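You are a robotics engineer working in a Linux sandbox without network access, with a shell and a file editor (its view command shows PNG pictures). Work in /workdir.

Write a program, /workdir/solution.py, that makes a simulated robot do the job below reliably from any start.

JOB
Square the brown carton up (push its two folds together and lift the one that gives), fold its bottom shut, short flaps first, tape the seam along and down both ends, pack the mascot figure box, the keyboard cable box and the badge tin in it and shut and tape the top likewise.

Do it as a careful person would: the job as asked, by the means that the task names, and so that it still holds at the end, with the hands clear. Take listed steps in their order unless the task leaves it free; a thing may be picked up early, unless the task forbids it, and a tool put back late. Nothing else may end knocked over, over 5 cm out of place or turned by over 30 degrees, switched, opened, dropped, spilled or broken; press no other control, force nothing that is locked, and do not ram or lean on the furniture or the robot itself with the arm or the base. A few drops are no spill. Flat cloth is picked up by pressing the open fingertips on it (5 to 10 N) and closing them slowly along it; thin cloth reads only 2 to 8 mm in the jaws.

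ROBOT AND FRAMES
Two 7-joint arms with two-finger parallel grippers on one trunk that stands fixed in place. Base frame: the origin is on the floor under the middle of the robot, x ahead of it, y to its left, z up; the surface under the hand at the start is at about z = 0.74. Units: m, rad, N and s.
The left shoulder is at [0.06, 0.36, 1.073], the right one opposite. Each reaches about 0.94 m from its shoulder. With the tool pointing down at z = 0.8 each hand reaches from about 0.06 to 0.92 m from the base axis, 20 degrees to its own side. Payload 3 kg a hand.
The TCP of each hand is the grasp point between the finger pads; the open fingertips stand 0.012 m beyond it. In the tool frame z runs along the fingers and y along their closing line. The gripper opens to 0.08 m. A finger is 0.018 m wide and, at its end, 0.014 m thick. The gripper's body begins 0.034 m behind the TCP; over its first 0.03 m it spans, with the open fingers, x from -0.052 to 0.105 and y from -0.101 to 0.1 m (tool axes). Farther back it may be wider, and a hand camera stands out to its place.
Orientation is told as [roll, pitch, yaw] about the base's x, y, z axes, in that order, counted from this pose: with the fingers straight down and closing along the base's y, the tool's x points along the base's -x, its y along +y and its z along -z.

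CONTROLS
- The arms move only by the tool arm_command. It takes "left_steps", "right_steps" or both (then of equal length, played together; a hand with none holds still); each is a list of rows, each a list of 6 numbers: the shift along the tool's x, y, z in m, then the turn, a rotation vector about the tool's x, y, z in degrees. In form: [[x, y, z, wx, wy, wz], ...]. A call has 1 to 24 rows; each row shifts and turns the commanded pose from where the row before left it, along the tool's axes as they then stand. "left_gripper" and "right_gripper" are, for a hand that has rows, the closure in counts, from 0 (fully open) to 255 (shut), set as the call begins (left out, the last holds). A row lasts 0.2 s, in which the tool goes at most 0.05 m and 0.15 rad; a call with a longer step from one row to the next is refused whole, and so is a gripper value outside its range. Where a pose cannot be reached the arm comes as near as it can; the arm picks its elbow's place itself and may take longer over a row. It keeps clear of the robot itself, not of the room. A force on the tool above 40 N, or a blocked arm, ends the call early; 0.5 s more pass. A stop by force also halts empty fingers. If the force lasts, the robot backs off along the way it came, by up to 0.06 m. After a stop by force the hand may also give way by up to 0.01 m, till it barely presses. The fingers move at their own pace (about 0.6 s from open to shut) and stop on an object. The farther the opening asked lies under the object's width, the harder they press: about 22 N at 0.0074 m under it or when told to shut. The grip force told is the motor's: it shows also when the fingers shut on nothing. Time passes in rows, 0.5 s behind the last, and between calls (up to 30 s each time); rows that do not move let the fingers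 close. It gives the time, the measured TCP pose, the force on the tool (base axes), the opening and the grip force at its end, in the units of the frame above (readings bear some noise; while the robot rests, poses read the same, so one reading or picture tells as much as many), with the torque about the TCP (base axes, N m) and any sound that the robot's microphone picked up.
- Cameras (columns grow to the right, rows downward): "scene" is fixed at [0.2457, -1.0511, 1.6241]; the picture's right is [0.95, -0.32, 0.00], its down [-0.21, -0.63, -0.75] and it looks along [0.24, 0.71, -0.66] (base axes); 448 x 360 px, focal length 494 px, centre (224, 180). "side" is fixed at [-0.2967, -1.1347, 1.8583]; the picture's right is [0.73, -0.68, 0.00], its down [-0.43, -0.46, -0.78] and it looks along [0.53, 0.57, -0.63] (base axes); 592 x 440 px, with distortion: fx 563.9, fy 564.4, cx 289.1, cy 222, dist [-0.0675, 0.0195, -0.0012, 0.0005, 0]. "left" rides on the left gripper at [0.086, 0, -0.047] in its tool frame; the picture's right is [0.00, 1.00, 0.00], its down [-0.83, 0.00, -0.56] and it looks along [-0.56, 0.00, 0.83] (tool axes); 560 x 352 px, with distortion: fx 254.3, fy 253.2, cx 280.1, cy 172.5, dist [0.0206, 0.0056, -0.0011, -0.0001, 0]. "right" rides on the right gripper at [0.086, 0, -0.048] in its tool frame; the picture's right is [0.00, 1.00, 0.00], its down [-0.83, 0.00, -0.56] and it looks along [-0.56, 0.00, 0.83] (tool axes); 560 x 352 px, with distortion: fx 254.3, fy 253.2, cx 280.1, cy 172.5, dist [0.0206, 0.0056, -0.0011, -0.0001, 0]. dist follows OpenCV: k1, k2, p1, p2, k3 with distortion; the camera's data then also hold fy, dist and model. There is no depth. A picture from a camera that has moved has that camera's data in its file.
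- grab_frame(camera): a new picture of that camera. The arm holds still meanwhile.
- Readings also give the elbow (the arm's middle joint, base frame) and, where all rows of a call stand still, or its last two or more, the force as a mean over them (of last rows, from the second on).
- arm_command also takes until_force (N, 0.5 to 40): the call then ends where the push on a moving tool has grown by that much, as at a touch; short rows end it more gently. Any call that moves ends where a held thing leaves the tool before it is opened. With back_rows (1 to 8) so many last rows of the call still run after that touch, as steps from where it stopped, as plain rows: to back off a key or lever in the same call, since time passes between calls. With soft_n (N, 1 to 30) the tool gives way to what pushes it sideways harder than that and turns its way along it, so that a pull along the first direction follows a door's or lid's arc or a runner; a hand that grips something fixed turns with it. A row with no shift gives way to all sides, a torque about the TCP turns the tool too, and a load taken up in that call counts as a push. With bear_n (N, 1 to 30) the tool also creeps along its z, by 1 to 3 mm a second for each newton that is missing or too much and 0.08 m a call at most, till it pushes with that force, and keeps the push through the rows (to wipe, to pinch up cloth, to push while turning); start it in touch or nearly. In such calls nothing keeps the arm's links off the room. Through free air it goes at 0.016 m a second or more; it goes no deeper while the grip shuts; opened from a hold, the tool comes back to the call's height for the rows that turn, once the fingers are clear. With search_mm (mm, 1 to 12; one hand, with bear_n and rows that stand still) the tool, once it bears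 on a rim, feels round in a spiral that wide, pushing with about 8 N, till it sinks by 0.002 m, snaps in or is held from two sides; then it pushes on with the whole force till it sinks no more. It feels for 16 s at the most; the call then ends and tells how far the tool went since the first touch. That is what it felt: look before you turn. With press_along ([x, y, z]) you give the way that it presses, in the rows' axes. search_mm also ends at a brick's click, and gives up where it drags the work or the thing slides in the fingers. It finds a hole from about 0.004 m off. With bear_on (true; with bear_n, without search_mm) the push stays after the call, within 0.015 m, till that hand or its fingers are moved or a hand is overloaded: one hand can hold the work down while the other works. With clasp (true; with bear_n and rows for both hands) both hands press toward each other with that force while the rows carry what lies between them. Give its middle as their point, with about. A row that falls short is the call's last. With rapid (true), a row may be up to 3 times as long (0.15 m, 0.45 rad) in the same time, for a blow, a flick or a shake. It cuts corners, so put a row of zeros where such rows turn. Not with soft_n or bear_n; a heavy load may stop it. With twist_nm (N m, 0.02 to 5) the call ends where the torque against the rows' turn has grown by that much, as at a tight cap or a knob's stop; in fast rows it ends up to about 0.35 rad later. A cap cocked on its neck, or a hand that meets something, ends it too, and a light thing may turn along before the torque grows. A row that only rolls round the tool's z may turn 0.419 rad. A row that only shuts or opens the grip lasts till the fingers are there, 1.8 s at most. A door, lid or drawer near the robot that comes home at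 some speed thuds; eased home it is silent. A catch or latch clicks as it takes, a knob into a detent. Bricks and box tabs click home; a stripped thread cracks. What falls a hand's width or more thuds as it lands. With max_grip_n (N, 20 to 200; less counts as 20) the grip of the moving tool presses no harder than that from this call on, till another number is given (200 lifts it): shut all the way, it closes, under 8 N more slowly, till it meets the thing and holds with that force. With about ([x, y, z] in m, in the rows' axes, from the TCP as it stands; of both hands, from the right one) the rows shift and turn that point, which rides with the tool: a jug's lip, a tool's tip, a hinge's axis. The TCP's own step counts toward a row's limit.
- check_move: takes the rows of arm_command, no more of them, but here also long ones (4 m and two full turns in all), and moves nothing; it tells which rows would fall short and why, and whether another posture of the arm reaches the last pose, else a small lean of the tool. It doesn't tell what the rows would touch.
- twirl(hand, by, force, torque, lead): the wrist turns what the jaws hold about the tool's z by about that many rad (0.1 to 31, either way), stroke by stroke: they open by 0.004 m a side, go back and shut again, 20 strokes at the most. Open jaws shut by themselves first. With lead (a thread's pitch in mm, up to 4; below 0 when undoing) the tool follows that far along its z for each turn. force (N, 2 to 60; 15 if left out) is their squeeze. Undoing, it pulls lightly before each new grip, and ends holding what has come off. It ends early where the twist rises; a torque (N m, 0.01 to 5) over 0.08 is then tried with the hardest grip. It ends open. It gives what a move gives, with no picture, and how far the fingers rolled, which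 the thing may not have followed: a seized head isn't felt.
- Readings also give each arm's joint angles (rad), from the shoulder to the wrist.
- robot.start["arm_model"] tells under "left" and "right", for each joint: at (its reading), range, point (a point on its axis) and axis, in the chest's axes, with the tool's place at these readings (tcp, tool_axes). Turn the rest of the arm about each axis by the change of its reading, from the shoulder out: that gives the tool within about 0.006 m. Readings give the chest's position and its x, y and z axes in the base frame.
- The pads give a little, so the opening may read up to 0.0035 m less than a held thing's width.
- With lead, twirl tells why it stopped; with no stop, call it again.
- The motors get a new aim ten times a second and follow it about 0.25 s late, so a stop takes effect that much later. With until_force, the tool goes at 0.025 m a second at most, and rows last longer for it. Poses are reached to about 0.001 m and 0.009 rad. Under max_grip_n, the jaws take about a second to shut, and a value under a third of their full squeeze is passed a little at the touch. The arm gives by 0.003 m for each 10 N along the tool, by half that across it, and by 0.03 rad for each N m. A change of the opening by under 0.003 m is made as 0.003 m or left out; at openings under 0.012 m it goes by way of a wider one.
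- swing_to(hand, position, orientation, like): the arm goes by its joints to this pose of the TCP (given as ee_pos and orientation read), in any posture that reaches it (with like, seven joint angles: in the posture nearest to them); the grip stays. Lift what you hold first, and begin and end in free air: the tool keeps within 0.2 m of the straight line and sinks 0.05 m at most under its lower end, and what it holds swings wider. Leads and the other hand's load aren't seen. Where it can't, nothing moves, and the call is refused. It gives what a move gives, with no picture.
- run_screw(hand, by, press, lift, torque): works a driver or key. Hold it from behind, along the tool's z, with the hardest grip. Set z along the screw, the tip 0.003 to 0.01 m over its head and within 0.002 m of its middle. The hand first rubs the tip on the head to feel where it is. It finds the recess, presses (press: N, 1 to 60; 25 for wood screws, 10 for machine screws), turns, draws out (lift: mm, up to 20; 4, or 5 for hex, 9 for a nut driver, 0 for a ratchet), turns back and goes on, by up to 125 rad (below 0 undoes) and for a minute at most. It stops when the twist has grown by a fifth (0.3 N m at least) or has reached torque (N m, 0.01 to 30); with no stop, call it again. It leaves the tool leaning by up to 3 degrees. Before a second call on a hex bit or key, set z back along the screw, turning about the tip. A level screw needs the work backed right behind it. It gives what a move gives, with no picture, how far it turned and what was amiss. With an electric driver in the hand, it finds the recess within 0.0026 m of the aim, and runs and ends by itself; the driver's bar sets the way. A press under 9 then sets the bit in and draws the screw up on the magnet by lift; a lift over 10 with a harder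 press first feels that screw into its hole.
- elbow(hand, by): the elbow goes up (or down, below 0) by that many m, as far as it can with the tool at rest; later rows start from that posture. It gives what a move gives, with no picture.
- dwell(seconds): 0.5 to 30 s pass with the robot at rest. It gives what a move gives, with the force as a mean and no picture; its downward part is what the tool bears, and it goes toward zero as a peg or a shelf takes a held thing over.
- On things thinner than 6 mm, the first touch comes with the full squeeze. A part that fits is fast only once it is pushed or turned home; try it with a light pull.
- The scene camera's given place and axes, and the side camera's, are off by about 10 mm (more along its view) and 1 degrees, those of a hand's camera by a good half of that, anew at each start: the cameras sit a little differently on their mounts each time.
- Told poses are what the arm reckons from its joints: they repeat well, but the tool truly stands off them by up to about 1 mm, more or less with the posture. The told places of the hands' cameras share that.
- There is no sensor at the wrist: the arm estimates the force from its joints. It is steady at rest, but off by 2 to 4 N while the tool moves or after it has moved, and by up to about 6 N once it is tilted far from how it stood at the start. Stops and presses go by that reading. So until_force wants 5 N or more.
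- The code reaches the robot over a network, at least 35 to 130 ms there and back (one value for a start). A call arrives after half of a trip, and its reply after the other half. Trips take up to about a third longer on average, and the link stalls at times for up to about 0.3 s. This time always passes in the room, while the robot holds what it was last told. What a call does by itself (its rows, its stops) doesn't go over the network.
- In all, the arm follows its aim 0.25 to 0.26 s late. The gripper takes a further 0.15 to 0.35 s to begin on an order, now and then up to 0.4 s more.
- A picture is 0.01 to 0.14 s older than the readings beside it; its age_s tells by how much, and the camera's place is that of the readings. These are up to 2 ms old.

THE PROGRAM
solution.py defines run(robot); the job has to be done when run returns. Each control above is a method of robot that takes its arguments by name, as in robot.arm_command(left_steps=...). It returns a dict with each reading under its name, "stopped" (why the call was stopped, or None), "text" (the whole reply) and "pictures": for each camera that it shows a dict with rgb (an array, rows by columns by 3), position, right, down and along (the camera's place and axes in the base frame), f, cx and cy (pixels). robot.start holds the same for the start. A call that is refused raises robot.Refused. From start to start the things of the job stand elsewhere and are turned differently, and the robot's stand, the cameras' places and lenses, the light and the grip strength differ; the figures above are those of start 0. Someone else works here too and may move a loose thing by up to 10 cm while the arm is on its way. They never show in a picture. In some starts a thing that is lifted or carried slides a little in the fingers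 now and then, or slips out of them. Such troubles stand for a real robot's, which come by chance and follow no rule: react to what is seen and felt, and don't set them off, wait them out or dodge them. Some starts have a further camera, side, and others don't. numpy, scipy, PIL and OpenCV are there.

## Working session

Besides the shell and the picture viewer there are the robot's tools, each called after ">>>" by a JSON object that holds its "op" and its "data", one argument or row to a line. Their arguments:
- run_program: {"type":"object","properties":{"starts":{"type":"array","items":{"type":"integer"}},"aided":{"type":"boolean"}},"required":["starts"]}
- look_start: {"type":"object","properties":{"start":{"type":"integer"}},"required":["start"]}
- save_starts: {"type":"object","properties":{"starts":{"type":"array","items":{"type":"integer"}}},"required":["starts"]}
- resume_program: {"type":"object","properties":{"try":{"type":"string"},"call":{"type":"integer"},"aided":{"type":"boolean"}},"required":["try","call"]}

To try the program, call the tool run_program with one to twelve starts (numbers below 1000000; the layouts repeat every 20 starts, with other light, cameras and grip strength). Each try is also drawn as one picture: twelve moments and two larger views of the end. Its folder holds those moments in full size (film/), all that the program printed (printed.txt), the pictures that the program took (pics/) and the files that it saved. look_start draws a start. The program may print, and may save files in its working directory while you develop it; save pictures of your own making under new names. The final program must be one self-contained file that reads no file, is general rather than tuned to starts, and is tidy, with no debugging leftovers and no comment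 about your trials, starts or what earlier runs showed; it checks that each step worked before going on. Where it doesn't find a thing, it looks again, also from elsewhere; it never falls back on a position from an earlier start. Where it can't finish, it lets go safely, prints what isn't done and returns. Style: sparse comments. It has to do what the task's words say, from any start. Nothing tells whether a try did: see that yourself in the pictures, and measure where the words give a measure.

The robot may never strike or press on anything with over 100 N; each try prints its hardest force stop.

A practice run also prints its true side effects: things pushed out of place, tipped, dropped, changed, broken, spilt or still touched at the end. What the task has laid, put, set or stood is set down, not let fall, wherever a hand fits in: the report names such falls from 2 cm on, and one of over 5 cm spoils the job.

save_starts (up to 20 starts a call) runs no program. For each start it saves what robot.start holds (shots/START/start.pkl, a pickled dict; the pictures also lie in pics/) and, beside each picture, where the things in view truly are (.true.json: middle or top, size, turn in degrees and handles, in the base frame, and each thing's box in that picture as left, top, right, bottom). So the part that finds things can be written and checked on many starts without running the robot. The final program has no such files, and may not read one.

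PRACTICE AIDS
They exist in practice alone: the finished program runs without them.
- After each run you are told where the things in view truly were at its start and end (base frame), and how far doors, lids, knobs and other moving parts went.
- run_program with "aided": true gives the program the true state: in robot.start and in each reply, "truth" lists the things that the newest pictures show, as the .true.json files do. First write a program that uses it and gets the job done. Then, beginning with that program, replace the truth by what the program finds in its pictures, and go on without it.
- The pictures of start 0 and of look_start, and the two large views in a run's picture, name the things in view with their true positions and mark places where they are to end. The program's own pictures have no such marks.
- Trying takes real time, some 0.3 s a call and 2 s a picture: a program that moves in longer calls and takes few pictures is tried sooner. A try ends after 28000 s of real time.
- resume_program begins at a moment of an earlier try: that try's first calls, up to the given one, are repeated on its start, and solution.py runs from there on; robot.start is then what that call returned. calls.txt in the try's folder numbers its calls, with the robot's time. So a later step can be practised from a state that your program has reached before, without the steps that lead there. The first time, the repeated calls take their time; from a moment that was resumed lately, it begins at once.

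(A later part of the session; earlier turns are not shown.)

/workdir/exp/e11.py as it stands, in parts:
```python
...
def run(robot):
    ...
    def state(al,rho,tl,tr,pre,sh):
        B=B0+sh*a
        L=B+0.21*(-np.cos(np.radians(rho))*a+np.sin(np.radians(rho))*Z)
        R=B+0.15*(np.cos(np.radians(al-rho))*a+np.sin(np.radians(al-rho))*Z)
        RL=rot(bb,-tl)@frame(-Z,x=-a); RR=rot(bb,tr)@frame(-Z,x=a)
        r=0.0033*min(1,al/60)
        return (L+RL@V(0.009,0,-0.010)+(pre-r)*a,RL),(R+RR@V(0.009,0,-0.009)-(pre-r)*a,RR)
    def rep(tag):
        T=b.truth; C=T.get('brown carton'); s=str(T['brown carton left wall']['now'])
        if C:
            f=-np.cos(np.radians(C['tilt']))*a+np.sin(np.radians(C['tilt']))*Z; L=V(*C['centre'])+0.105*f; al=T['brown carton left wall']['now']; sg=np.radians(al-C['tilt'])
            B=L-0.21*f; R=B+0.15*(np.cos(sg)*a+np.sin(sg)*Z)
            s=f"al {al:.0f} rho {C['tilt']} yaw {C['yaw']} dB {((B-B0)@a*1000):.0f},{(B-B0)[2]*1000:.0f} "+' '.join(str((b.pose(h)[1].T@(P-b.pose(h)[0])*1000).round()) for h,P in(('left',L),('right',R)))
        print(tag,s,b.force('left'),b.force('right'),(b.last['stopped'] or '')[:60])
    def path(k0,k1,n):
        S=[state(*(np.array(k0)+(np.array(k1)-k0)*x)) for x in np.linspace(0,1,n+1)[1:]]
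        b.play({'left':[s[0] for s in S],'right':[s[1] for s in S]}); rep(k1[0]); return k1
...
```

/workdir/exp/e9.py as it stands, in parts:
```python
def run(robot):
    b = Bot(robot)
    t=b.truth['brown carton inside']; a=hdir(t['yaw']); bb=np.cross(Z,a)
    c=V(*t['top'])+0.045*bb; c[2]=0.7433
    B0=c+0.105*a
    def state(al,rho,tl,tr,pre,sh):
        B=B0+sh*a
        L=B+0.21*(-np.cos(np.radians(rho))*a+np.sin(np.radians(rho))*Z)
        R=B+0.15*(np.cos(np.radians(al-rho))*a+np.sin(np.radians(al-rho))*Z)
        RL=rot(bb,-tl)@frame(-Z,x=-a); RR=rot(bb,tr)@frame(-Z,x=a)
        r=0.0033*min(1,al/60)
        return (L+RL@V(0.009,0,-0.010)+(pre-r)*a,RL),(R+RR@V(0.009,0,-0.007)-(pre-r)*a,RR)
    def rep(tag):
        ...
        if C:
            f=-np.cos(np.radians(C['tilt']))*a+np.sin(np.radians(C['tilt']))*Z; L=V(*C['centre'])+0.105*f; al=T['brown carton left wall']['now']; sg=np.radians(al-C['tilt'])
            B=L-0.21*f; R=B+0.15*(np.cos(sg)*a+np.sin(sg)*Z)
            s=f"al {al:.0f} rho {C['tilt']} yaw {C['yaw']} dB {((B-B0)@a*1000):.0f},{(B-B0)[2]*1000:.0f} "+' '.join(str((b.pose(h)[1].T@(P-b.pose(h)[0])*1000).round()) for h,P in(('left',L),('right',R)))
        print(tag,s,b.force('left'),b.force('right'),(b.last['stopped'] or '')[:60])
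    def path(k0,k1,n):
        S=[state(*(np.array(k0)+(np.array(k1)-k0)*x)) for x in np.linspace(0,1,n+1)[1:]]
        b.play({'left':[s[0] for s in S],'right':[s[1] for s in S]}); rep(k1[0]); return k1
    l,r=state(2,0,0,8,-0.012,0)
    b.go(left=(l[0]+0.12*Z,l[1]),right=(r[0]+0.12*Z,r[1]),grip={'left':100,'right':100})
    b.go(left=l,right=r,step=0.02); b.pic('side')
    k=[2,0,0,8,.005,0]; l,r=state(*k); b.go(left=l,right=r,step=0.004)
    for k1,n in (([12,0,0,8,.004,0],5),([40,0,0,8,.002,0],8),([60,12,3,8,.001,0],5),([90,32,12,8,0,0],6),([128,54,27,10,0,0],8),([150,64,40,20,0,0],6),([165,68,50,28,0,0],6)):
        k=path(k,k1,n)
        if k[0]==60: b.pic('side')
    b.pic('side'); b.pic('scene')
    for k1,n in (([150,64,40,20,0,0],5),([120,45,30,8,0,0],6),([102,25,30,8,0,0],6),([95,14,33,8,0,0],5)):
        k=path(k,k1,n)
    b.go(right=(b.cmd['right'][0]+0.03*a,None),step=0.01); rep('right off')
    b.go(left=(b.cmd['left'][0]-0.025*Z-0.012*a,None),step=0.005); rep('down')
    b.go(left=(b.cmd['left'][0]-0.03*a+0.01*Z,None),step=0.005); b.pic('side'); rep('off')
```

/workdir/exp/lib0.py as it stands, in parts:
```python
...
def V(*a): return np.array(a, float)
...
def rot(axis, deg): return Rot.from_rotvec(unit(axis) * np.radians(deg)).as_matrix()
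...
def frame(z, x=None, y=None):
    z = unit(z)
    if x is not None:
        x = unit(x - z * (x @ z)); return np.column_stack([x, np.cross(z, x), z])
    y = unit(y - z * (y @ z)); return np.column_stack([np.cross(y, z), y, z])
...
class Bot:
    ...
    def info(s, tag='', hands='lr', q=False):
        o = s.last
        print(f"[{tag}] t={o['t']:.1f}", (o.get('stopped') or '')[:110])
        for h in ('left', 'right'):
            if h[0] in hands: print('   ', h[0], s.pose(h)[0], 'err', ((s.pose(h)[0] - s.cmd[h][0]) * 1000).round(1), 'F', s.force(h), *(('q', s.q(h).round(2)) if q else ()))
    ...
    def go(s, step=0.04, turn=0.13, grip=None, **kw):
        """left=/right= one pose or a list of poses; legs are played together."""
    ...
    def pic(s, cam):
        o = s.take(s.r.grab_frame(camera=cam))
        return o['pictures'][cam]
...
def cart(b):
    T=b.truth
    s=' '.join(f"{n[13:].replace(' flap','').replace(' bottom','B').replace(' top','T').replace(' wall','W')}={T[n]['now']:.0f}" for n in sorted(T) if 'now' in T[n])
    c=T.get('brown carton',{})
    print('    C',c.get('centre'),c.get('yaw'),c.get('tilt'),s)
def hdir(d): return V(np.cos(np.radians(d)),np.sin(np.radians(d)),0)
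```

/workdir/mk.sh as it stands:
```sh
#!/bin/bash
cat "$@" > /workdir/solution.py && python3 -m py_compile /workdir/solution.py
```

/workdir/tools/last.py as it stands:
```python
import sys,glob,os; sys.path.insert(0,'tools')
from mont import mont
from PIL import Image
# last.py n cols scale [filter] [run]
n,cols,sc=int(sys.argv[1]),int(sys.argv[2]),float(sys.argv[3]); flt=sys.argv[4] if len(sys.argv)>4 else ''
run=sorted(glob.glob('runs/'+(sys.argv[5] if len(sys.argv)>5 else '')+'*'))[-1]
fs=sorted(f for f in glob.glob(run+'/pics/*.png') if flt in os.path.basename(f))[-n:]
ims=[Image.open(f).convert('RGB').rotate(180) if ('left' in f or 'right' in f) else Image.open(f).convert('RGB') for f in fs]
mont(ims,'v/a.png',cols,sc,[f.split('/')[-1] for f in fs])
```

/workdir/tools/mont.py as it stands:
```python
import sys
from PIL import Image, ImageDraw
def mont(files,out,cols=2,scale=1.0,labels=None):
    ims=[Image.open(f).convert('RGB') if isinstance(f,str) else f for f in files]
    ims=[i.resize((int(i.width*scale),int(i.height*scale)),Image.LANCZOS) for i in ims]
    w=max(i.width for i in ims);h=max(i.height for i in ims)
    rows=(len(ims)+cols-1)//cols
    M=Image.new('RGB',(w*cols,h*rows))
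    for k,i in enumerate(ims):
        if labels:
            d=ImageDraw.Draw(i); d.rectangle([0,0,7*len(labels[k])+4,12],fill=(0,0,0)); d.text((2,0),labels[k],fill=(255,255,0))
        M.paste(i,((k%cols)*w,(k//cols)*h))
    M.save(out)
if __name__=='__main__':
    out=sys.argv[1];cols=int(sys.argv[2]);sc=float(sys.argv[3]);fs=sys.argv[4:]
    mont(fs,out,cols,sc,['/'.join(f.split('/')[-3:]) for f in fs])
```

>>> {"op": "run_program", "data": {
  "starts": [8],
  "aided": true
}}

```text
start 8: the program crashed; ended at 65 s after 47 calls; force stops 2, the hardest at 60 N; side effects: prize carton is still touched; prize carton right is still touched; prize carton left is still touched; picture: runs/019_start8/film.png
truly, at the start (base frame, m): mascot figure box middle [0.667, 0.139, 0.767], turned -80.0 degrees; brown carton inside top [0.367, -0.13, 0.818], turned -76.0 degrees; keyboard cable box middle [0.573, 0.13, 0.762], turned -84.0 degrees; badge tin middle [0.478, 0.12, 0.761], turned -84.0 degrees; prize board middle [0.573, 0.13, 0.743], turned -84.0 degrees; brown carton back top flap middle [0.533, -0.243, 0.751], turned to 0.0 degrees (shut 90.0, open 0.0); brown carton back wall middle [0.447, -0.264, 0.751], turned to 178.0 degrees (shut 90.0, open 0.0); brown carton left top flap middle [0.485, -0.069, 0.748], turned to 0.0 degrees (shut 90.0, open 0.0); purple lead middle [0.605, 0.345, 0.743]; brown carton front top flap middle [0.496, -0.097, 0.742], turned to 0.0 degrees (shut 90.0, open 0.0); brown carton back bottom flap middle [0.361, -0.286, 0.751], turned to 0.0 degrees (shut 90.0, open 0.0); brown carton right bottom flap middle [0.372, -0.314, 0.744], turned to -0.0 degrees (shut 90.0, open 0.0); brown carton left wall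 middle [0.403, -0.09, 0.748], turned to 2.0 degrees (shut 90.0, open 0.0); blue lead middle [0.684, 0.345, 0.743]; red tape gun middle [0.513, -0.494, 0.769], turned 0.0 degrees; carton leaflet middle [0.805, -0.258, 0.873], turned -87.0 degrees
truly, at the end (base frame, m): brown carton middle [0.42, -0.159, 0.836], turned -78.0 degrees; mascot figure box middle [0.667, 0.139, 0.767], turned -80.0 degrees; brown carton inside top [0.393, -0.236, 0.872], turned -78.0 degrees; keyboard cable box middle [0.573, 0.13, 0.762], turned -84.0 degrees; badge tin middle [0.478, 0.12, 0.761], turned -84.0 degrees; brown carton left wall middle [0.417, -0.133, 1.002], turned to 135.0 degrees (shut 90.0, open 0.0); brown carton right wall middle [0.437, -0.232, 0.815], turned to 135.0 degrees (shut 90.0, open 0.0); brown carton back wall middle [0.433, -0.205, 0.981], turned to 45.0 degrees (shut 90.0, open 0.0); brown carton left bottom flap middle [0.334, -0.152, 1.003], turned to 0.0 degrees (shut 90.0, open 0.0); brown carton left top flap middle [0.499, -0.113, 1.001], turned to 0.0 degrees (shut 90.0, open 0.0); brown carton right top flap middle [0.52, -0.212, 0.813], turned to -0.0 degrees (shut 90.0, open 0.0); brown carton right bottom flap middle [0.355, -0.251, 0.816], turned to -0.0 degrees (shut 90.0, open 0.0); brown carton back top flap middle [0.52, -0.185, 0.979], turned to 0.0 degrees (shut 90.0, open 0.0); brown carton back bottom flap middle [0.347, -0.226, 0.982], turned to 0.0 degrees (shut 90.0, open 0.0); brown carton front bottom flap middle [0.334, -0.18, 0.837], turned to 0.1 degrees (shut 90.0, open 0.0); brown carton front top flap middle [0.507, -0.139, 0.834], turned to 0.1 degrees (shut 90.0, open 0.0)
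truly, parts that move: brown carton back top flap turns from 90 (shut) to 0 (open) degrees: 0 at the start, 0 to 0 on the way, 0 at the end; brown carton back wall turns from 90 (shut) to 0 (open) degrees: 178 at the start, 45 to 178 on the way, 45 at the end; brown carton left top flap turns from 90 (shut) to 0 (open) degrees: 0 at the start, 0 to 0 on the way, 0 at the end; brown carton front top flap turns from 90 (shut) to 0 (open) degrees: 0 at the start, 0 to 0.1 on the way, 0.1 at the end; brown carton back bottom flap turns from 90 (shut) to 0 (open) degrees: 0 at the start, 0 to 0 on the way, 0 at the end; brown carton right bottom flap turns from 90 (shut) to 0 (open) degrees: -0 at the start, -0 to -0 on the way, -0 at the end; brown carton left wall turns from 90 (shut) to 0 (open) degrees: 2 at the start, 2 to 135 on the way, 135 at the end; brown carton left bottom flap turns from 90 (shut) to 0 (open) degrees: 0 at the start, 0 to 0 on the way, 0 at the end
(0, 1.5, -5, 2.5, 9) al 14.7 F 26 -26 z 0.784 1.5 3.3
(0, 1.5, -5, 5, 9) al 14.4 F 26 -27 z 0.783 1.7 5.4
(0, 1.5, -5, 6.5, 9) al 14.5 F 26 -25 z 0.783 2.2 6.7
(0, 3, -5, 5, 9) al 14.8 F 26 -26 z 0.784 2.8 4.9
(3, 1.8, -5, 2.5, 9) al 14.4 F 26 -26 z 0.783 1.3 2.4
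(3, 1.8, -5, 5, 9) al 14.4 F 24 -26 z 0.783 1.4 4.2
(3, 3.5, -5, 4, 9) al 14.5 F 26 -26 z 0.783 3.7 3.1
(0, 1.5, -5, 8, 9) al 14.4 F 26 -25 z 0.783 2.2 6.8
12 12.5 [-6.2 20.8  4.8] [  5.7 -20.9  -1.1] 
40 40.3 [-1.7  3.2  0.1] [ 3.8 -4.4  0. ] 
60 59.2 [-3.2  1.6 -2.3] [ 0.7 -3.4 -2.2] 
90 al 89 rho 32 yaw -76.0 dB -2,-1 [-10.  -0.  11.] [-12.  -0.   9.] [-1.6  2.1 -1.8] [ 2.1 -1.6 -3. ] 
128 al 128 rho 55 yaw -76.0 dB -5,-2 [-10.   1.  12.] [-13.  -1.  11.] [-0.1  0.9 -2.1] [ 1.7 -1.7 -2.2] 
150 al 135 rho 61 yaw -76.0 dB -10,-0 [-9. -1. 12.] [-14.  -0.  11.] [-2.8  1.3  0.6] [ 2.7 -2.5 -1.2] stopped in row 6 (right hand): the force on the tool passed 
165 al 135 rho 62 yaw -78.0 dB -15,-0 [-9. -1. 13.] [-13.  -1.  13.] [-3.8  4.4  0.9] [ 3.2 -4.  -2.7] stopped in row 2 (right hand): the force on the tool passed 
Traceback (most recent call last):
  File "solution.py", line 161, in run
    k=path(k,k1,n)
  File "solution.py", line 152, in path
    b.play({'left':[s[0] for s in S],'right':[s[1] for s in S]}); rep(k1[0]); return k1
    ~~~~~~^^^^^^^^^^^^^^^^^^^^^^^^^^^^^^^^^^^^^^^^^^^^^^^^^^^^^^
  File "solution.py", line 70, in play
    o = s.take(s.r.arm_command(**a))
               ~~~~~~~~~~~~~~~^^^^^
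Refused: row 1 steps farther than a row can; nothing moved
```

```bash
cd /workdir
ls runs/019_start8/film; tail -8 runs/019_start8/calls.txt; python3 - <<'E'
import sys,glob; sys.path.insert(0,'tools')
from mont import mont
fs=sorted(glob.glob('runs/019_start8/pics/*.png'))[-2:]
mont(fs,'v/a.png',2,1.2)
E
```

```text
00_0s.png
01_6s.png
02_12s.png
03_23s.png
04_29s.png
05_35s.png
06_41s.png
07_46s.png
08_52s.png
09_64s.png
10_65s.png
11_65s.png
39 57.9 s arm_command
40 58.1 s grab_frame
41 59.9 s arm_command
42 62.2 s arm_command
43 63.9 s arm_command
44 64.9 s arm_command
45 65.0 s grab_frame
46 65.2 s grab_frame
```

View /workdir/v/a.png

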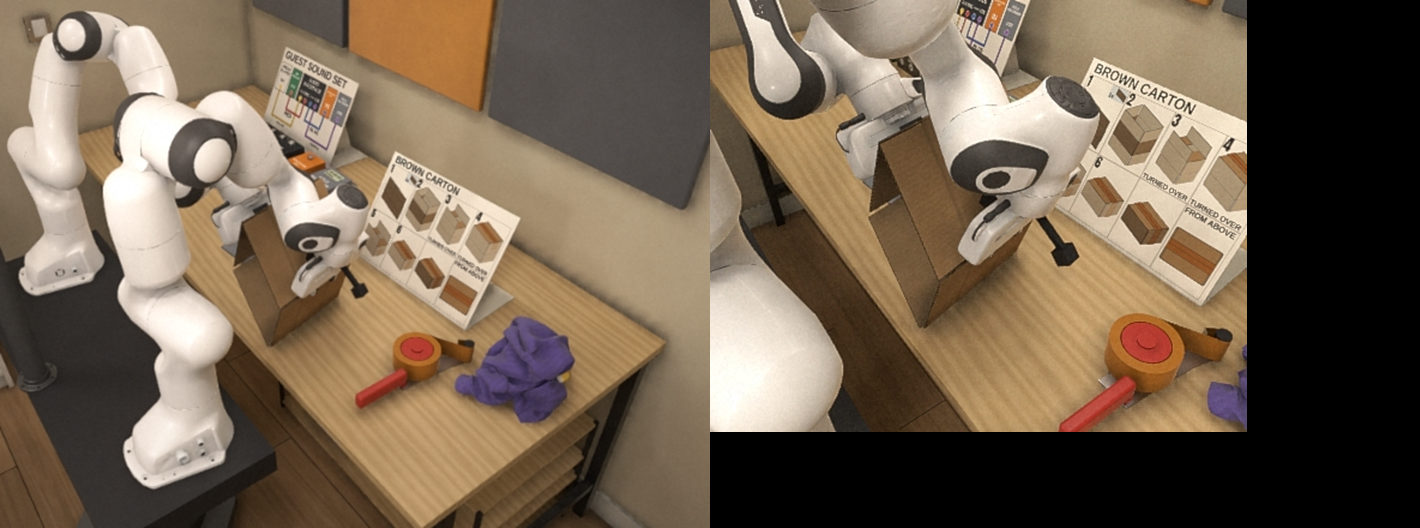

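```bash
cd /workdir && python3 - <<'E'
e=open('/workdir/exp/e9.py').read()
e=e.replace("RR@V(0.009,0,-0.007)","RR@V(0.009,0,-0.009)")
e=e.replace("t=b.truth['brown carton inside']; a=hdir(t['yaw'])","t={'top':[0.367,-0.13,0.818],'yaw':-76}; a=hdir(t['yaw'])")
i=e.index("    l,r=state(2,0,0,8"); j=e.index("    b.go(right=(b.cmd['right'][0]+0.03*a")
e=e[:i]+"""    k=[128,54,27,10,0,0]; b.cmd['left'],b.cmd['right']=state(*k); b.pic('side')
    for k1,n in (([130,55,32,28,0,0],5),([150,64,42,40,0,0],6),([165,68,50,45,0,0],6)):
        k=path(k,k1,n)
    b.pic('side'); b.pic('scene'); b.info('q',q=True)
    for k1,n in (([150,64,42,38,0,0],5),([120,45,30,20,0,0],6),([102,25,30,10,0,0],6),([95,14,33,10,0,0],5)):
        k=path(k,k1,n)
"""+e[j:]
open('/workdir/exp/e12.py','w').write(e)
E
./mk.sh exp/lib0.py exp/e12.py
```

```text
(no output)
```

>>> {"op": "resume_program", "data": {
  "try": "019_start8",
  "call": 42,
  "aided": true
}}

```text
start 8: the program crashed; ended at 69 s after 9 calls; force stops 4, the hardest at 52 N; side effects: prize carton is still touched; prize carton right is still touched; prize carton back is still touched; prize carton left is still touched; picture: runs/020_start8/film.png
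truly, at the start (base frame, m): mascot figure box middle [0.667, 0.139, 0.767], turned -80.0 degrees; brown carton inside top [0.367, -0.13, 0.818], turned -76.0 degrees; keyboard cable box middle [0.573, 0.13, 0.762], turned -84.0 degrees; badge tin middle [0.478, 0.12, 0.761], turned -84.0 degrees; prize board middle [0.573, 0.13, 0.743], turned -84.0 degrees; brown carton back top flap middle [0.533, -0.243, 0.751], turned to 0.0 degrees (shut 90.0, open 0.0); brown carton back wall middle [0.447, -0.264, 0.751], turned to 178.0 degrees (shut 90.0, open 0.0); brown carton left top flap middle [0.485, -0.069, 0.748], turned to 0.0 degrees (shut 90.0, open 0.0); purple lead middle [0.605, 0.345, 0.743]; brown carton front top flap middle [0.496, -0.097, 0.742], turned to 0.0 degrees (shut 90.0, open 0.0); brown carton back bottom flap middle [0.361, -0.286, 0.751], turned to 0.0 degrees (shut 90.0, open 0.0); brown carton right bottom flap middle [0.372, -0.314, 0.744], turned to -0.0 degrees (shut 90.0, open 0.0); brown carton left wall middle [0.403, -0.09, 0.748], turned to 2.0 degrees (shut 90.0, open 0.0); blue lead middle [0.684, 0.345, 0.743]; red tape gun middle [0.513, -0.494, 0.769], turned 0.0 degrees; carton leaflet middle [0.805, -0.258, 0.873], turned -87.0 degrees
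truly, at the end (base frame, m): brown carton middle [0.423, -0.158, 0.833], turned -76.0 degrees; mascot figure box middle [0.667, 0.139, 0.767], turned -80.0 degrees; brown carton inside top [0.396, -0.234, 0.871], turned -76.0 degrees; keyboard cable box middle [0.573, 0.13, 0.762], turned -84.0 degrees; badge tin middle [0.478, 0.12, 0.761], turned -84.0 degrees; brown carton left wall middle [0.416, -0.127, 0.998], turned to 135.0 degrees (shut 90.0, open 0.0); brown carton right wall middle [0.441, -0.231, 0.815], turned to 135.0 degrees (shut 90.0, open 0.0); brown carton back wall middle [0.434, -0.2, 0.98], turned to 45.0 degrees (shut 90.0, open 0.0); brown carton left top flap middle [0.498, -0.107, 0.998], turned to 0.0 degrees (shut 90.0, open 0.0); brown carton left bottom flap middle [0.333, -0.147, 0.998], turned to 0.0 degrees (shut 90.0, open 0.0); brown carton right bottom flap middle [0.359, -0.251, 0.815], turned to -0.0 degrees (shut 90.0, open 0.0); brown carton right top flap middle [0.524, -0.211, 0.815], turned to -0.0 degrees (shut 90.0, open 0.0); brown carton back bottom flap middle [0.347, -0.221, 0.98], turned to 0.0 degrees (shut 90.0, open 0.0); brown carton back top flap middle [0.52, -0.179, 0.98], turned to 0.0 degrees (shut 90.0, open 0.0); brown carton front top flap middle [0.51, -0.137, 0.833], turned to 0.1 degrees (shut 90.0, open 0.0); brown carton front bottom flap middle [0.337, -0.18, 0.833], turned to 0.1 degrees (shut 90.0, open 0.0)
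truly, parts that move: brown carton back top flap turns from 90 (shut) to 0 (open) degrees: 0 at the start, 0 to 0 on the way, 0 at the end; brown carton back wall turns from 90 (shut) to 0 (open) degrees: 178 at the start, 45 to 178 on the way, 45 at the end; brown carton left top flap turns from 90 (shut) to 0 (open) degrees: 0 at the start, 0 to 0 on the way, 0 at the end; brown carton front top flap turns from 90 (shut) to 0 (open) degrees: 0 at the start, 0 to 0.1 on the way, 0.1 at the end; brown carton back bottom flap turns from 90 (shut) to 0 (open) degrees: 0 at the start, 0 to 0 on the way, 0 at the end; brown carton right bottom flap turns from 90 (shut) to 0 (open) degrees: -0 at the start, -0 to -0 on the way, -0 at the end; brown carton left wall turns from 90 (shut) to 0 (open) degrees: 2 at the start, 2 to 135 on the way, 135 at the end; brown carton left bottom flap turns from 90 (shut) to 0 (open) degrees: 0 at the start, 0 to 0 on the way, 0 at the end
130 al 130 rho 56 yaw -76.0 dB -4,-2 [-10.   1.  12.] [-13.   0.  12.] [-1.5 -0.1 -0.3] [ 0.4 -0.2  0.5] 
150 al 135 rho 63 yaw -76.0 dB -14,-2 [-9. -0. 13.] [-10.  -1.  15.] [-3.   3.6 -1. ] [ 3.7 -3.1 -1.5] stopped in row 6 (right hand): the force on the tool passed 
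165 al 135 rho 63 yaw -77.0 dB -15,0 [-8. -1. 12.] [-11.  -2.  15.] [-1.9  2.2  2. ] [ 3.8 -4.3 -2.6] stopped in row 2 (right hand): the force on the tool passed 
[q] t=66.8 stopped in row 2 (right hand): the force on the tool passed its limit at 44 N (the readings are from after the
    l [ 0.4077 -0.0997  0.9345] err [0. 0. 0.] F [-1.9  2.2  2. ] q [-0.22  0.47  1.12  2.49  0.16 -0.19 -0.78]
    r [ 0.4473 -0.2692  0.8913] err [0. 0. 0.] F [ 3.8 -4.3 -2.6] q [ 0.1   0.01 -0.08  2.6   0.87  0.9  -2.47]
150 al 135 rho 63 yaw -77.0 dB -15,0 [-7. -3. 13.] [-11.  -0.  15.] [-3.3  4.2 -0.3] [ 3.9 -4.6 -2. ] stopped in row 2 (left hand): the force on the tool passed i
120 al 135 rho 63 yaw -77.0 dB -15,0 [-16.  -1.  11.] [-7.  0. 14.] [-3.7  4.8  0.6] [ 2.1 -5.8 -1.3] stopped in row 3 (right hand): the force on the tool passed 
Traceback (most recent call last):
  File "solution.py", line 140, in run
    k=path(k,k1,n)
  File "solution.py", line 134, in path
    b.play({'left':[s[0] for s in S],'right':[s[1] for s in S]}); rep(k1[0]); return k1
    ~~~~~~^^^^^^^^^^^^^^^^^^^^^^^^^^^^^^^^^^^^^^^^^^^^^^^^^^^^^^
  File "solution.py", line 70, in play
    o = s.take(s.r.arm_command(**a))
               ~~~~~~~~~~~~~~~^^^^^
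Refused: row 1 steps farther than a row can; nothing moved
```

```bash
cd /workdir
python3 - <<'E'
e=open('/workdir/exp/e12.py').read()
i=e.index("    for k1,n in (([130"); 
e=e[:i]+"""    for k1,n in (([134,56,30,12,0,0],3),([105,35,22,8,0,0],6),([80,12,20,5,0,0],6),([72,4,12,5,0,0],5)):
        k=path(k,k1,n)
    b.go(left=(b.cmd['left'][0]-0.02*a,None),right=(b.cmd['right'][0]+0.02*a,None),step=0.01); b.pic('side'); rep('off')
    al=np.radians(b.truth['brown carton left wall']['now']); e=np.cos(al)*a+np.sin(al)*Z
    C=V(*b.truth['brown carton']['centre']); C[2]=0.7435
    PL=C-0.105*a+0.135*e-0.004*a; PR=C+0.105*a+0.135*e+0.004*a; M=(PL+PR)/2; tip=V(-0.009,0,0.012)
    def clasp(pre,kap=0,d=0*Z,tau=50):
        K=rot(-a,kap); RL=K@rot(bb,-tau)@frame(-Z,x=-a); RR=K@rot(bb,tau)@frame(-Z,x=a)
        return (PL+pre*a+d-RL@tip,RL),(PR-pre*a+d-RR@tip,RR)
    def play(S,tag): b.play({'left':[s[0] for s in S],'right':[s[1] for s in S]}); b.info(tag); cart(b)
    l,r=clasp(-0.02); b.go(left=[(b.cmd['left'][0]+0.13*Z,None),l],right=r)
    play([clasp(x) for x in (-.01,-.003,0,.002,.004)],'clasp')
    S=[]
    for kap in np.linspace(0,90,14):
        h=0.135*np.sin(al)*np.cos(np.radians(kap))+0.1255*np.sin(np.radians(kap))+0.012
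        S.append(clasp(.004,kap,(0.7435+h-M[2])*Z+0.05*kap/90*bb))
    play(S,'turned'); b.pic('side'); b.pic('scene'); b.info('q',q=True)
    d=(0.74+0.1255-M[2])*Z+0.05*bb
    play([clasp(.004,90,d+x*Z) for x in (.008,.004,.002,0)],'down')
    play([clasp(x,90,d) for x in (0,-.005,-.015)],'open')
    b.go(left=(b.cmd['left'][0]-0.03*a+0.2*Z,None),right=(b.cmd['right'][0]+0.03*a+0.2*Z,None)); b.pic('side'); b.pic('scene'); cart(b)
"""
open('/workdir/exp/e13.py','w').write(e)
E
./mk.sh exp/lib0.py exp/e13.py
```

```text
(no output)
```

>>> {"op": "resume_program", "data": {
  "try": "019_start8",
  "call": 42,
  "aided": true
}}

```text
start 8: the program ran to its end; ended at 85 s after 17 calls; force stops 0; side effects: none; picture: runs/021_start8/film.png
truly, at the start (base frame, m): mascot figure box middle [0.667, 0.139, 0.767], turned -80.0 degrees; brown carton inside top [0.367, -0.13, 0.818], turned -76.0 degrees; keyboard cable box middle [0.573, 0.13, 0.762], turned -84.0 degrees; badge tin middle [0.478, 0.12, 0.761], turned -84.0 degrees; prize board middle [0.573, 0.13, 0.743], turned -84.0 degrees; brown carton back top flap middle [0.533, -0.243, 0.751], turned to 0.0 degrees (shut 90.0, open 0.0); brown carton back wall middle [0.447, -0.264, 0.751], turned to 178.0 degrees (shut 90.0, open 0.0); brown carton left top flap middle [0.485, -0.069, 0.748], turned to 0.0 degrees (shut 90.0, open 0.0); purple lead middle [0.605, 0.345, 0.743]; brown carton front top flap middle [0.496, -0.097, 0.742], turned to 0.0 degrees (shut 90.0, open 0.0); brown carton back bottom flap middle [0.361, -0.286, 0.751], turned to 0.0 degrees (shut 90.0, open 0.0); brown carton right bottom flap middle [0.372, -0.314, 0.744], turned to -0.0 degrees (shut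 90.0, open 0.0); brown carton left wall middle [0.403, -0.09, 0.748], turned to 2.0 degrees (shut 90.0, open 0.0); blue lead middle [0.684, 0.345, 0.743]; red tape gun middle [0.513, -0.494, 0.769], turned 0.0 degrees; carton leaflet middle [0.805, -0.258, 0.873], turned -87.0 degrees
truly, at the end (base frame, m): brown carton middle [0.386, -0.069, 0.742], turned -79.0 degrees; mascot figure box middle [0.669, 0.142, 0.767], turned -82.0 degrees; brown carton inside top [0.343, -0.078, 0.818], turned -79.0 degrees; keyboard cable box middle [0.574, 0.136, 0.762], turned -86.0 degrees; badge tin middle [0.479, 0.129, 0.761], turned -86.0 degrees; brown carton back top flap middle [0.497, -0.17, 0.836], turned to -0.2 degrees (shut 90.0, open 0.0); brown carton left top flap middle [0.461, -0.008, 0.79], turned to 1.3 degrees (shut 90.0, open 0.0); brown carton left wall middle [0.377, -0.024, 0.79], turned to 37.0 degrees (shut 90.0, open 0.0); brown carton back wall middle [0.409, -0.187, 0.836], turned to 143.0 degrees (shut 90.0, open 0.0); brown carton right top flap middle [0.502, -0.216, 0.787], turned to -0.5 degrees (shut 90.0, open 0.0); brown carton right wall middle [0.418, -0.232, 0.787], turned to 37.0 degrees (shut 90.0, open 0.0); brown carton left bottom flap middle [0.294, -0.04, 0.79], turned to 0.0 degrees (shut 90.0, open 0.0); brown carton back bottom flap middle [0.322, -0.204, 0.836], turned to 0.1 degrees (shut 90.0, open 0.0); brown carton front top flap middle [0.474, -0.052, 0.742], turned to 0.0 degrees (shut 90.0, open 0.0); brown carton right bottom flap middle [0.335, -0.249, 0.787], turned to -0.1 degrees (shut 90.0, open 0.0); red tape gun middle [0.513, -0.494, 0.769], turned 0.0 degrees
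truly, parts that move: brown carton back top flap turns from 90 (shut) to 0 (open) degrees: 0 at the start, -0.2 to 2.1 on the way, -0.2 at the end; brown carton back wall turns from 90 (shut) to 0 (open) degrees: 178 at the start, 46.2 to 178 on the way, 143 at the end; brown carton left top flap turns from 90 (shut) to 0 (open) degrees: 0 at the start, 0 to 2 on the way, 1.3 at the end; brown carton front top flap turns from 90 (shut) to 0 (open) degrees: 0 at the start, -0.6 to 0.1 on the way, 0 at the end; brown carton back bottom flap turns from 90 (shut) to 0 (open) degrees: 0 at the start, 0 to 0.1 on the way, 0.1 at the end; brown carton right bottom flap turns from 90 (shut) to 0 (open) degrees: -0 at the start, -0.1 to -0 on the way, -0.1 at the end; brown carton left wall turns from 90 (shut) to 0 (open) degrees: 2 at the start, 2 to 133.8 on the way, 37 at the end; brown carton right wall turns from 90 (shut) to 0 (open) degrees: 127.6 at the start, 18.6 to 133.8 on the way, 37 at the end
134 al 134 rho 57 yaw -76.0 dB -3,-2 [-10.   1.  12.] [-13.  -1.  11.] [-1.1 -0.1 -0.8] [ 1.6 -1.5 -2.1] 
105 al 105 rho 35 yaw -76.0 dB -1,-2 [-9.  0. 12.] [-14.  -0.   9.] [-1.7 -1.4 -2. ] [ 1.8  1.7 -2.3] 
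80 al 74 rho 0 yaw -76.0 dB 0,-1 [ 9. -1. 52.] [-29.   1.   5.] [-1.5 -1.6 -0.7] [1.1 1.3 0. ] 
72 al 68 rho 0 yaw -76.0 dB 1,-1 [-8. -1. 27.] [-12.   1.   9.] [-0.9  0.2  0.1] [-0.2  0.  -1.1] 
off al 68 rho 0 yaw -76.0 dB 1,-1 [-28.  -0.  31.] [-32.   0.  11.] [-2.2 -2.3 -0.9] [-0.3  2.3  1.1] 
[clasp] t=75.3 
    l [ 0.39   -0.0551  0.8702] err [-1.3 -1.   0.9] F [-1.7  0.   0.3]
    r [ 0.4481 -0.2888  0.8672] err [-1.3 -1.9 -2.1] F [ 3.1 -1.4 -0.3]
    C [0.409, -0.122, 0.748] -76.0 4 backB=0 backT=0 backW=117 frontB=0 frontT=0 leftB=0 leftT=0 leftW=63 rightB=-0 rightT=-0 rightW=63
[turned] t=78.7 
    l [ 0.4391 -0.0427  0.8821] err [-1.5 -0.9  1.1] F [-1.1  1.5  2. ]
    r [ 0.4969 -0.2769  0.8796] err [-1.8 -2.3 -1.4] F [ 2.1 -2.6  4.1]
    C [0.388, -0.079, 0.742] -79.0 0 backB=0 backT=2 backW=146 frontB=0 frontT=0 leftB=0 leftT=2 leftW=34 rightB=-0 rightT=-0 rightW=34
[q] t=78.7 
    l [ 0.4391 -0.0427  0.8821] err [-1.5 -0.9  1.1] F [-1.1  1.5  2. ] q [-0.06  0.71  0.52  2.11  1.34  1.31 -1.12]
    r [ 0.4969 -0.2769  0.8796] err [-1.8 -2.3 -1.4] F [ 2.1 -2.6  4.1] q [-0.    0.86 -0.12  1.63  0.67  2.16 -1.26]
[down] t=80.5 
    l [ 0.4386 -0.0424  0.8688] err [-2.  -0.6  3.3] F [-2.4  5.7 12. ]
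    r [ 0.4985 -0.2816  0.8632] err [-0.2 -7.  -2.3] F [ 3.6 -9.7  2.8]
    C [0.387, -0.069, 0.748] -79.0 3 backB=0 backT=1 backW=161 frontB=0 frontT=-1 leftB=0 leftT=2 leftW=19 rightB=-0 rightT=-0 rightW=19
[open] t=81.7 
    l [ 0.4337 -0.0254  0.8659] err [-2.3 -2.1  0.4] F [-1.3  0.3 -1.6]
    r [ 0.5016 -0.2948  0.8634] err [-1.7 -1.8 -2.1] F [1.4 5.8 3.4]
    C [0.386, -0.069, 0.742] -79.0 0 backB=0 backT=-0 backW=156 frontB=0 frontT=-0 leftB=0 leftT=1 leftW=24 rightB=-0 rightT=-0 rightW=24
    C [0.386, -0.069, 0.742] -79.0 0 backB=0 backT=-0 backW=143 frontB=0 frontT=0 leftB=0 leftT=1 leftW=37 rightB=-0 rightT=-0 rightW=37
```

```bash
cd /workdir && python3 tools/last.py 4 2 1; cat runs/021*/printed.txt | head -12
```

```text
134 al 134 rho 57 yaw -76.0 dB -3,-2 [-10.   1.  12.] [-13.  -1.  11.] [-1.1 -0.1 -0.8] [ 1.6 -1.5 -2.1] 
105 al 105 rho 35 yaw -76.0 dB -1,-2 [-9.  0. 12.] [-14.  -0.   9.] [-1.7 -1.4 -2. ] [ 1.8  1.7 -2.3] 
80 al 74 rho 0 yaw -76.0 dB 0,-1 [ 9. -1. 52.] [-29.   1.   5.] [-1.5 -1.6 -0.7] [1.1 1.3 0. ] 
72 al 68 rho 0 yaw -76.0 dB 1,-1 [-8. -1. 27.] [-12.   1.   9.] [-0.9  0.2  0.1] [-0.2  0.  -1.1] 
off al 68 rho 0 yaw -76.0 dB 1,-1 [-28.  -0.  31.] [-32.   0.  11.] [-2.2 -2.3 -0.9] [-0.3  2.3  1.1] 
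[clasp] t=75.3 
    l [ 0.39   -0.0551  0.8702] err [-1.3 -1.   0.9] F [-1.7  0.   0.3]
    r [ 0.4481 -0.2888  0.8672] err [-1.3 -1.9 -2.1] F [ 3.1 -1.4 -0.3]
    C [0.409, -0.122, 0.748] -76.0 4 backB=0 backT=0 backW=117 frontB=0 frontT=0 leftB=0 leftT=0 leftW=63 rightB=-0 rightT=-0 rightW=63
[turned] t=78.7 
    l [ 0.4391 -0.0427  0.8821] err [-1.5 -0.9  1.1] F [-1.1  1.5  2. ]
    r [ 0.4969 -0.2769  0.8796] err [-1.8 -2.3 -1.4] F [ 2.1 -2.6  4.1]
```

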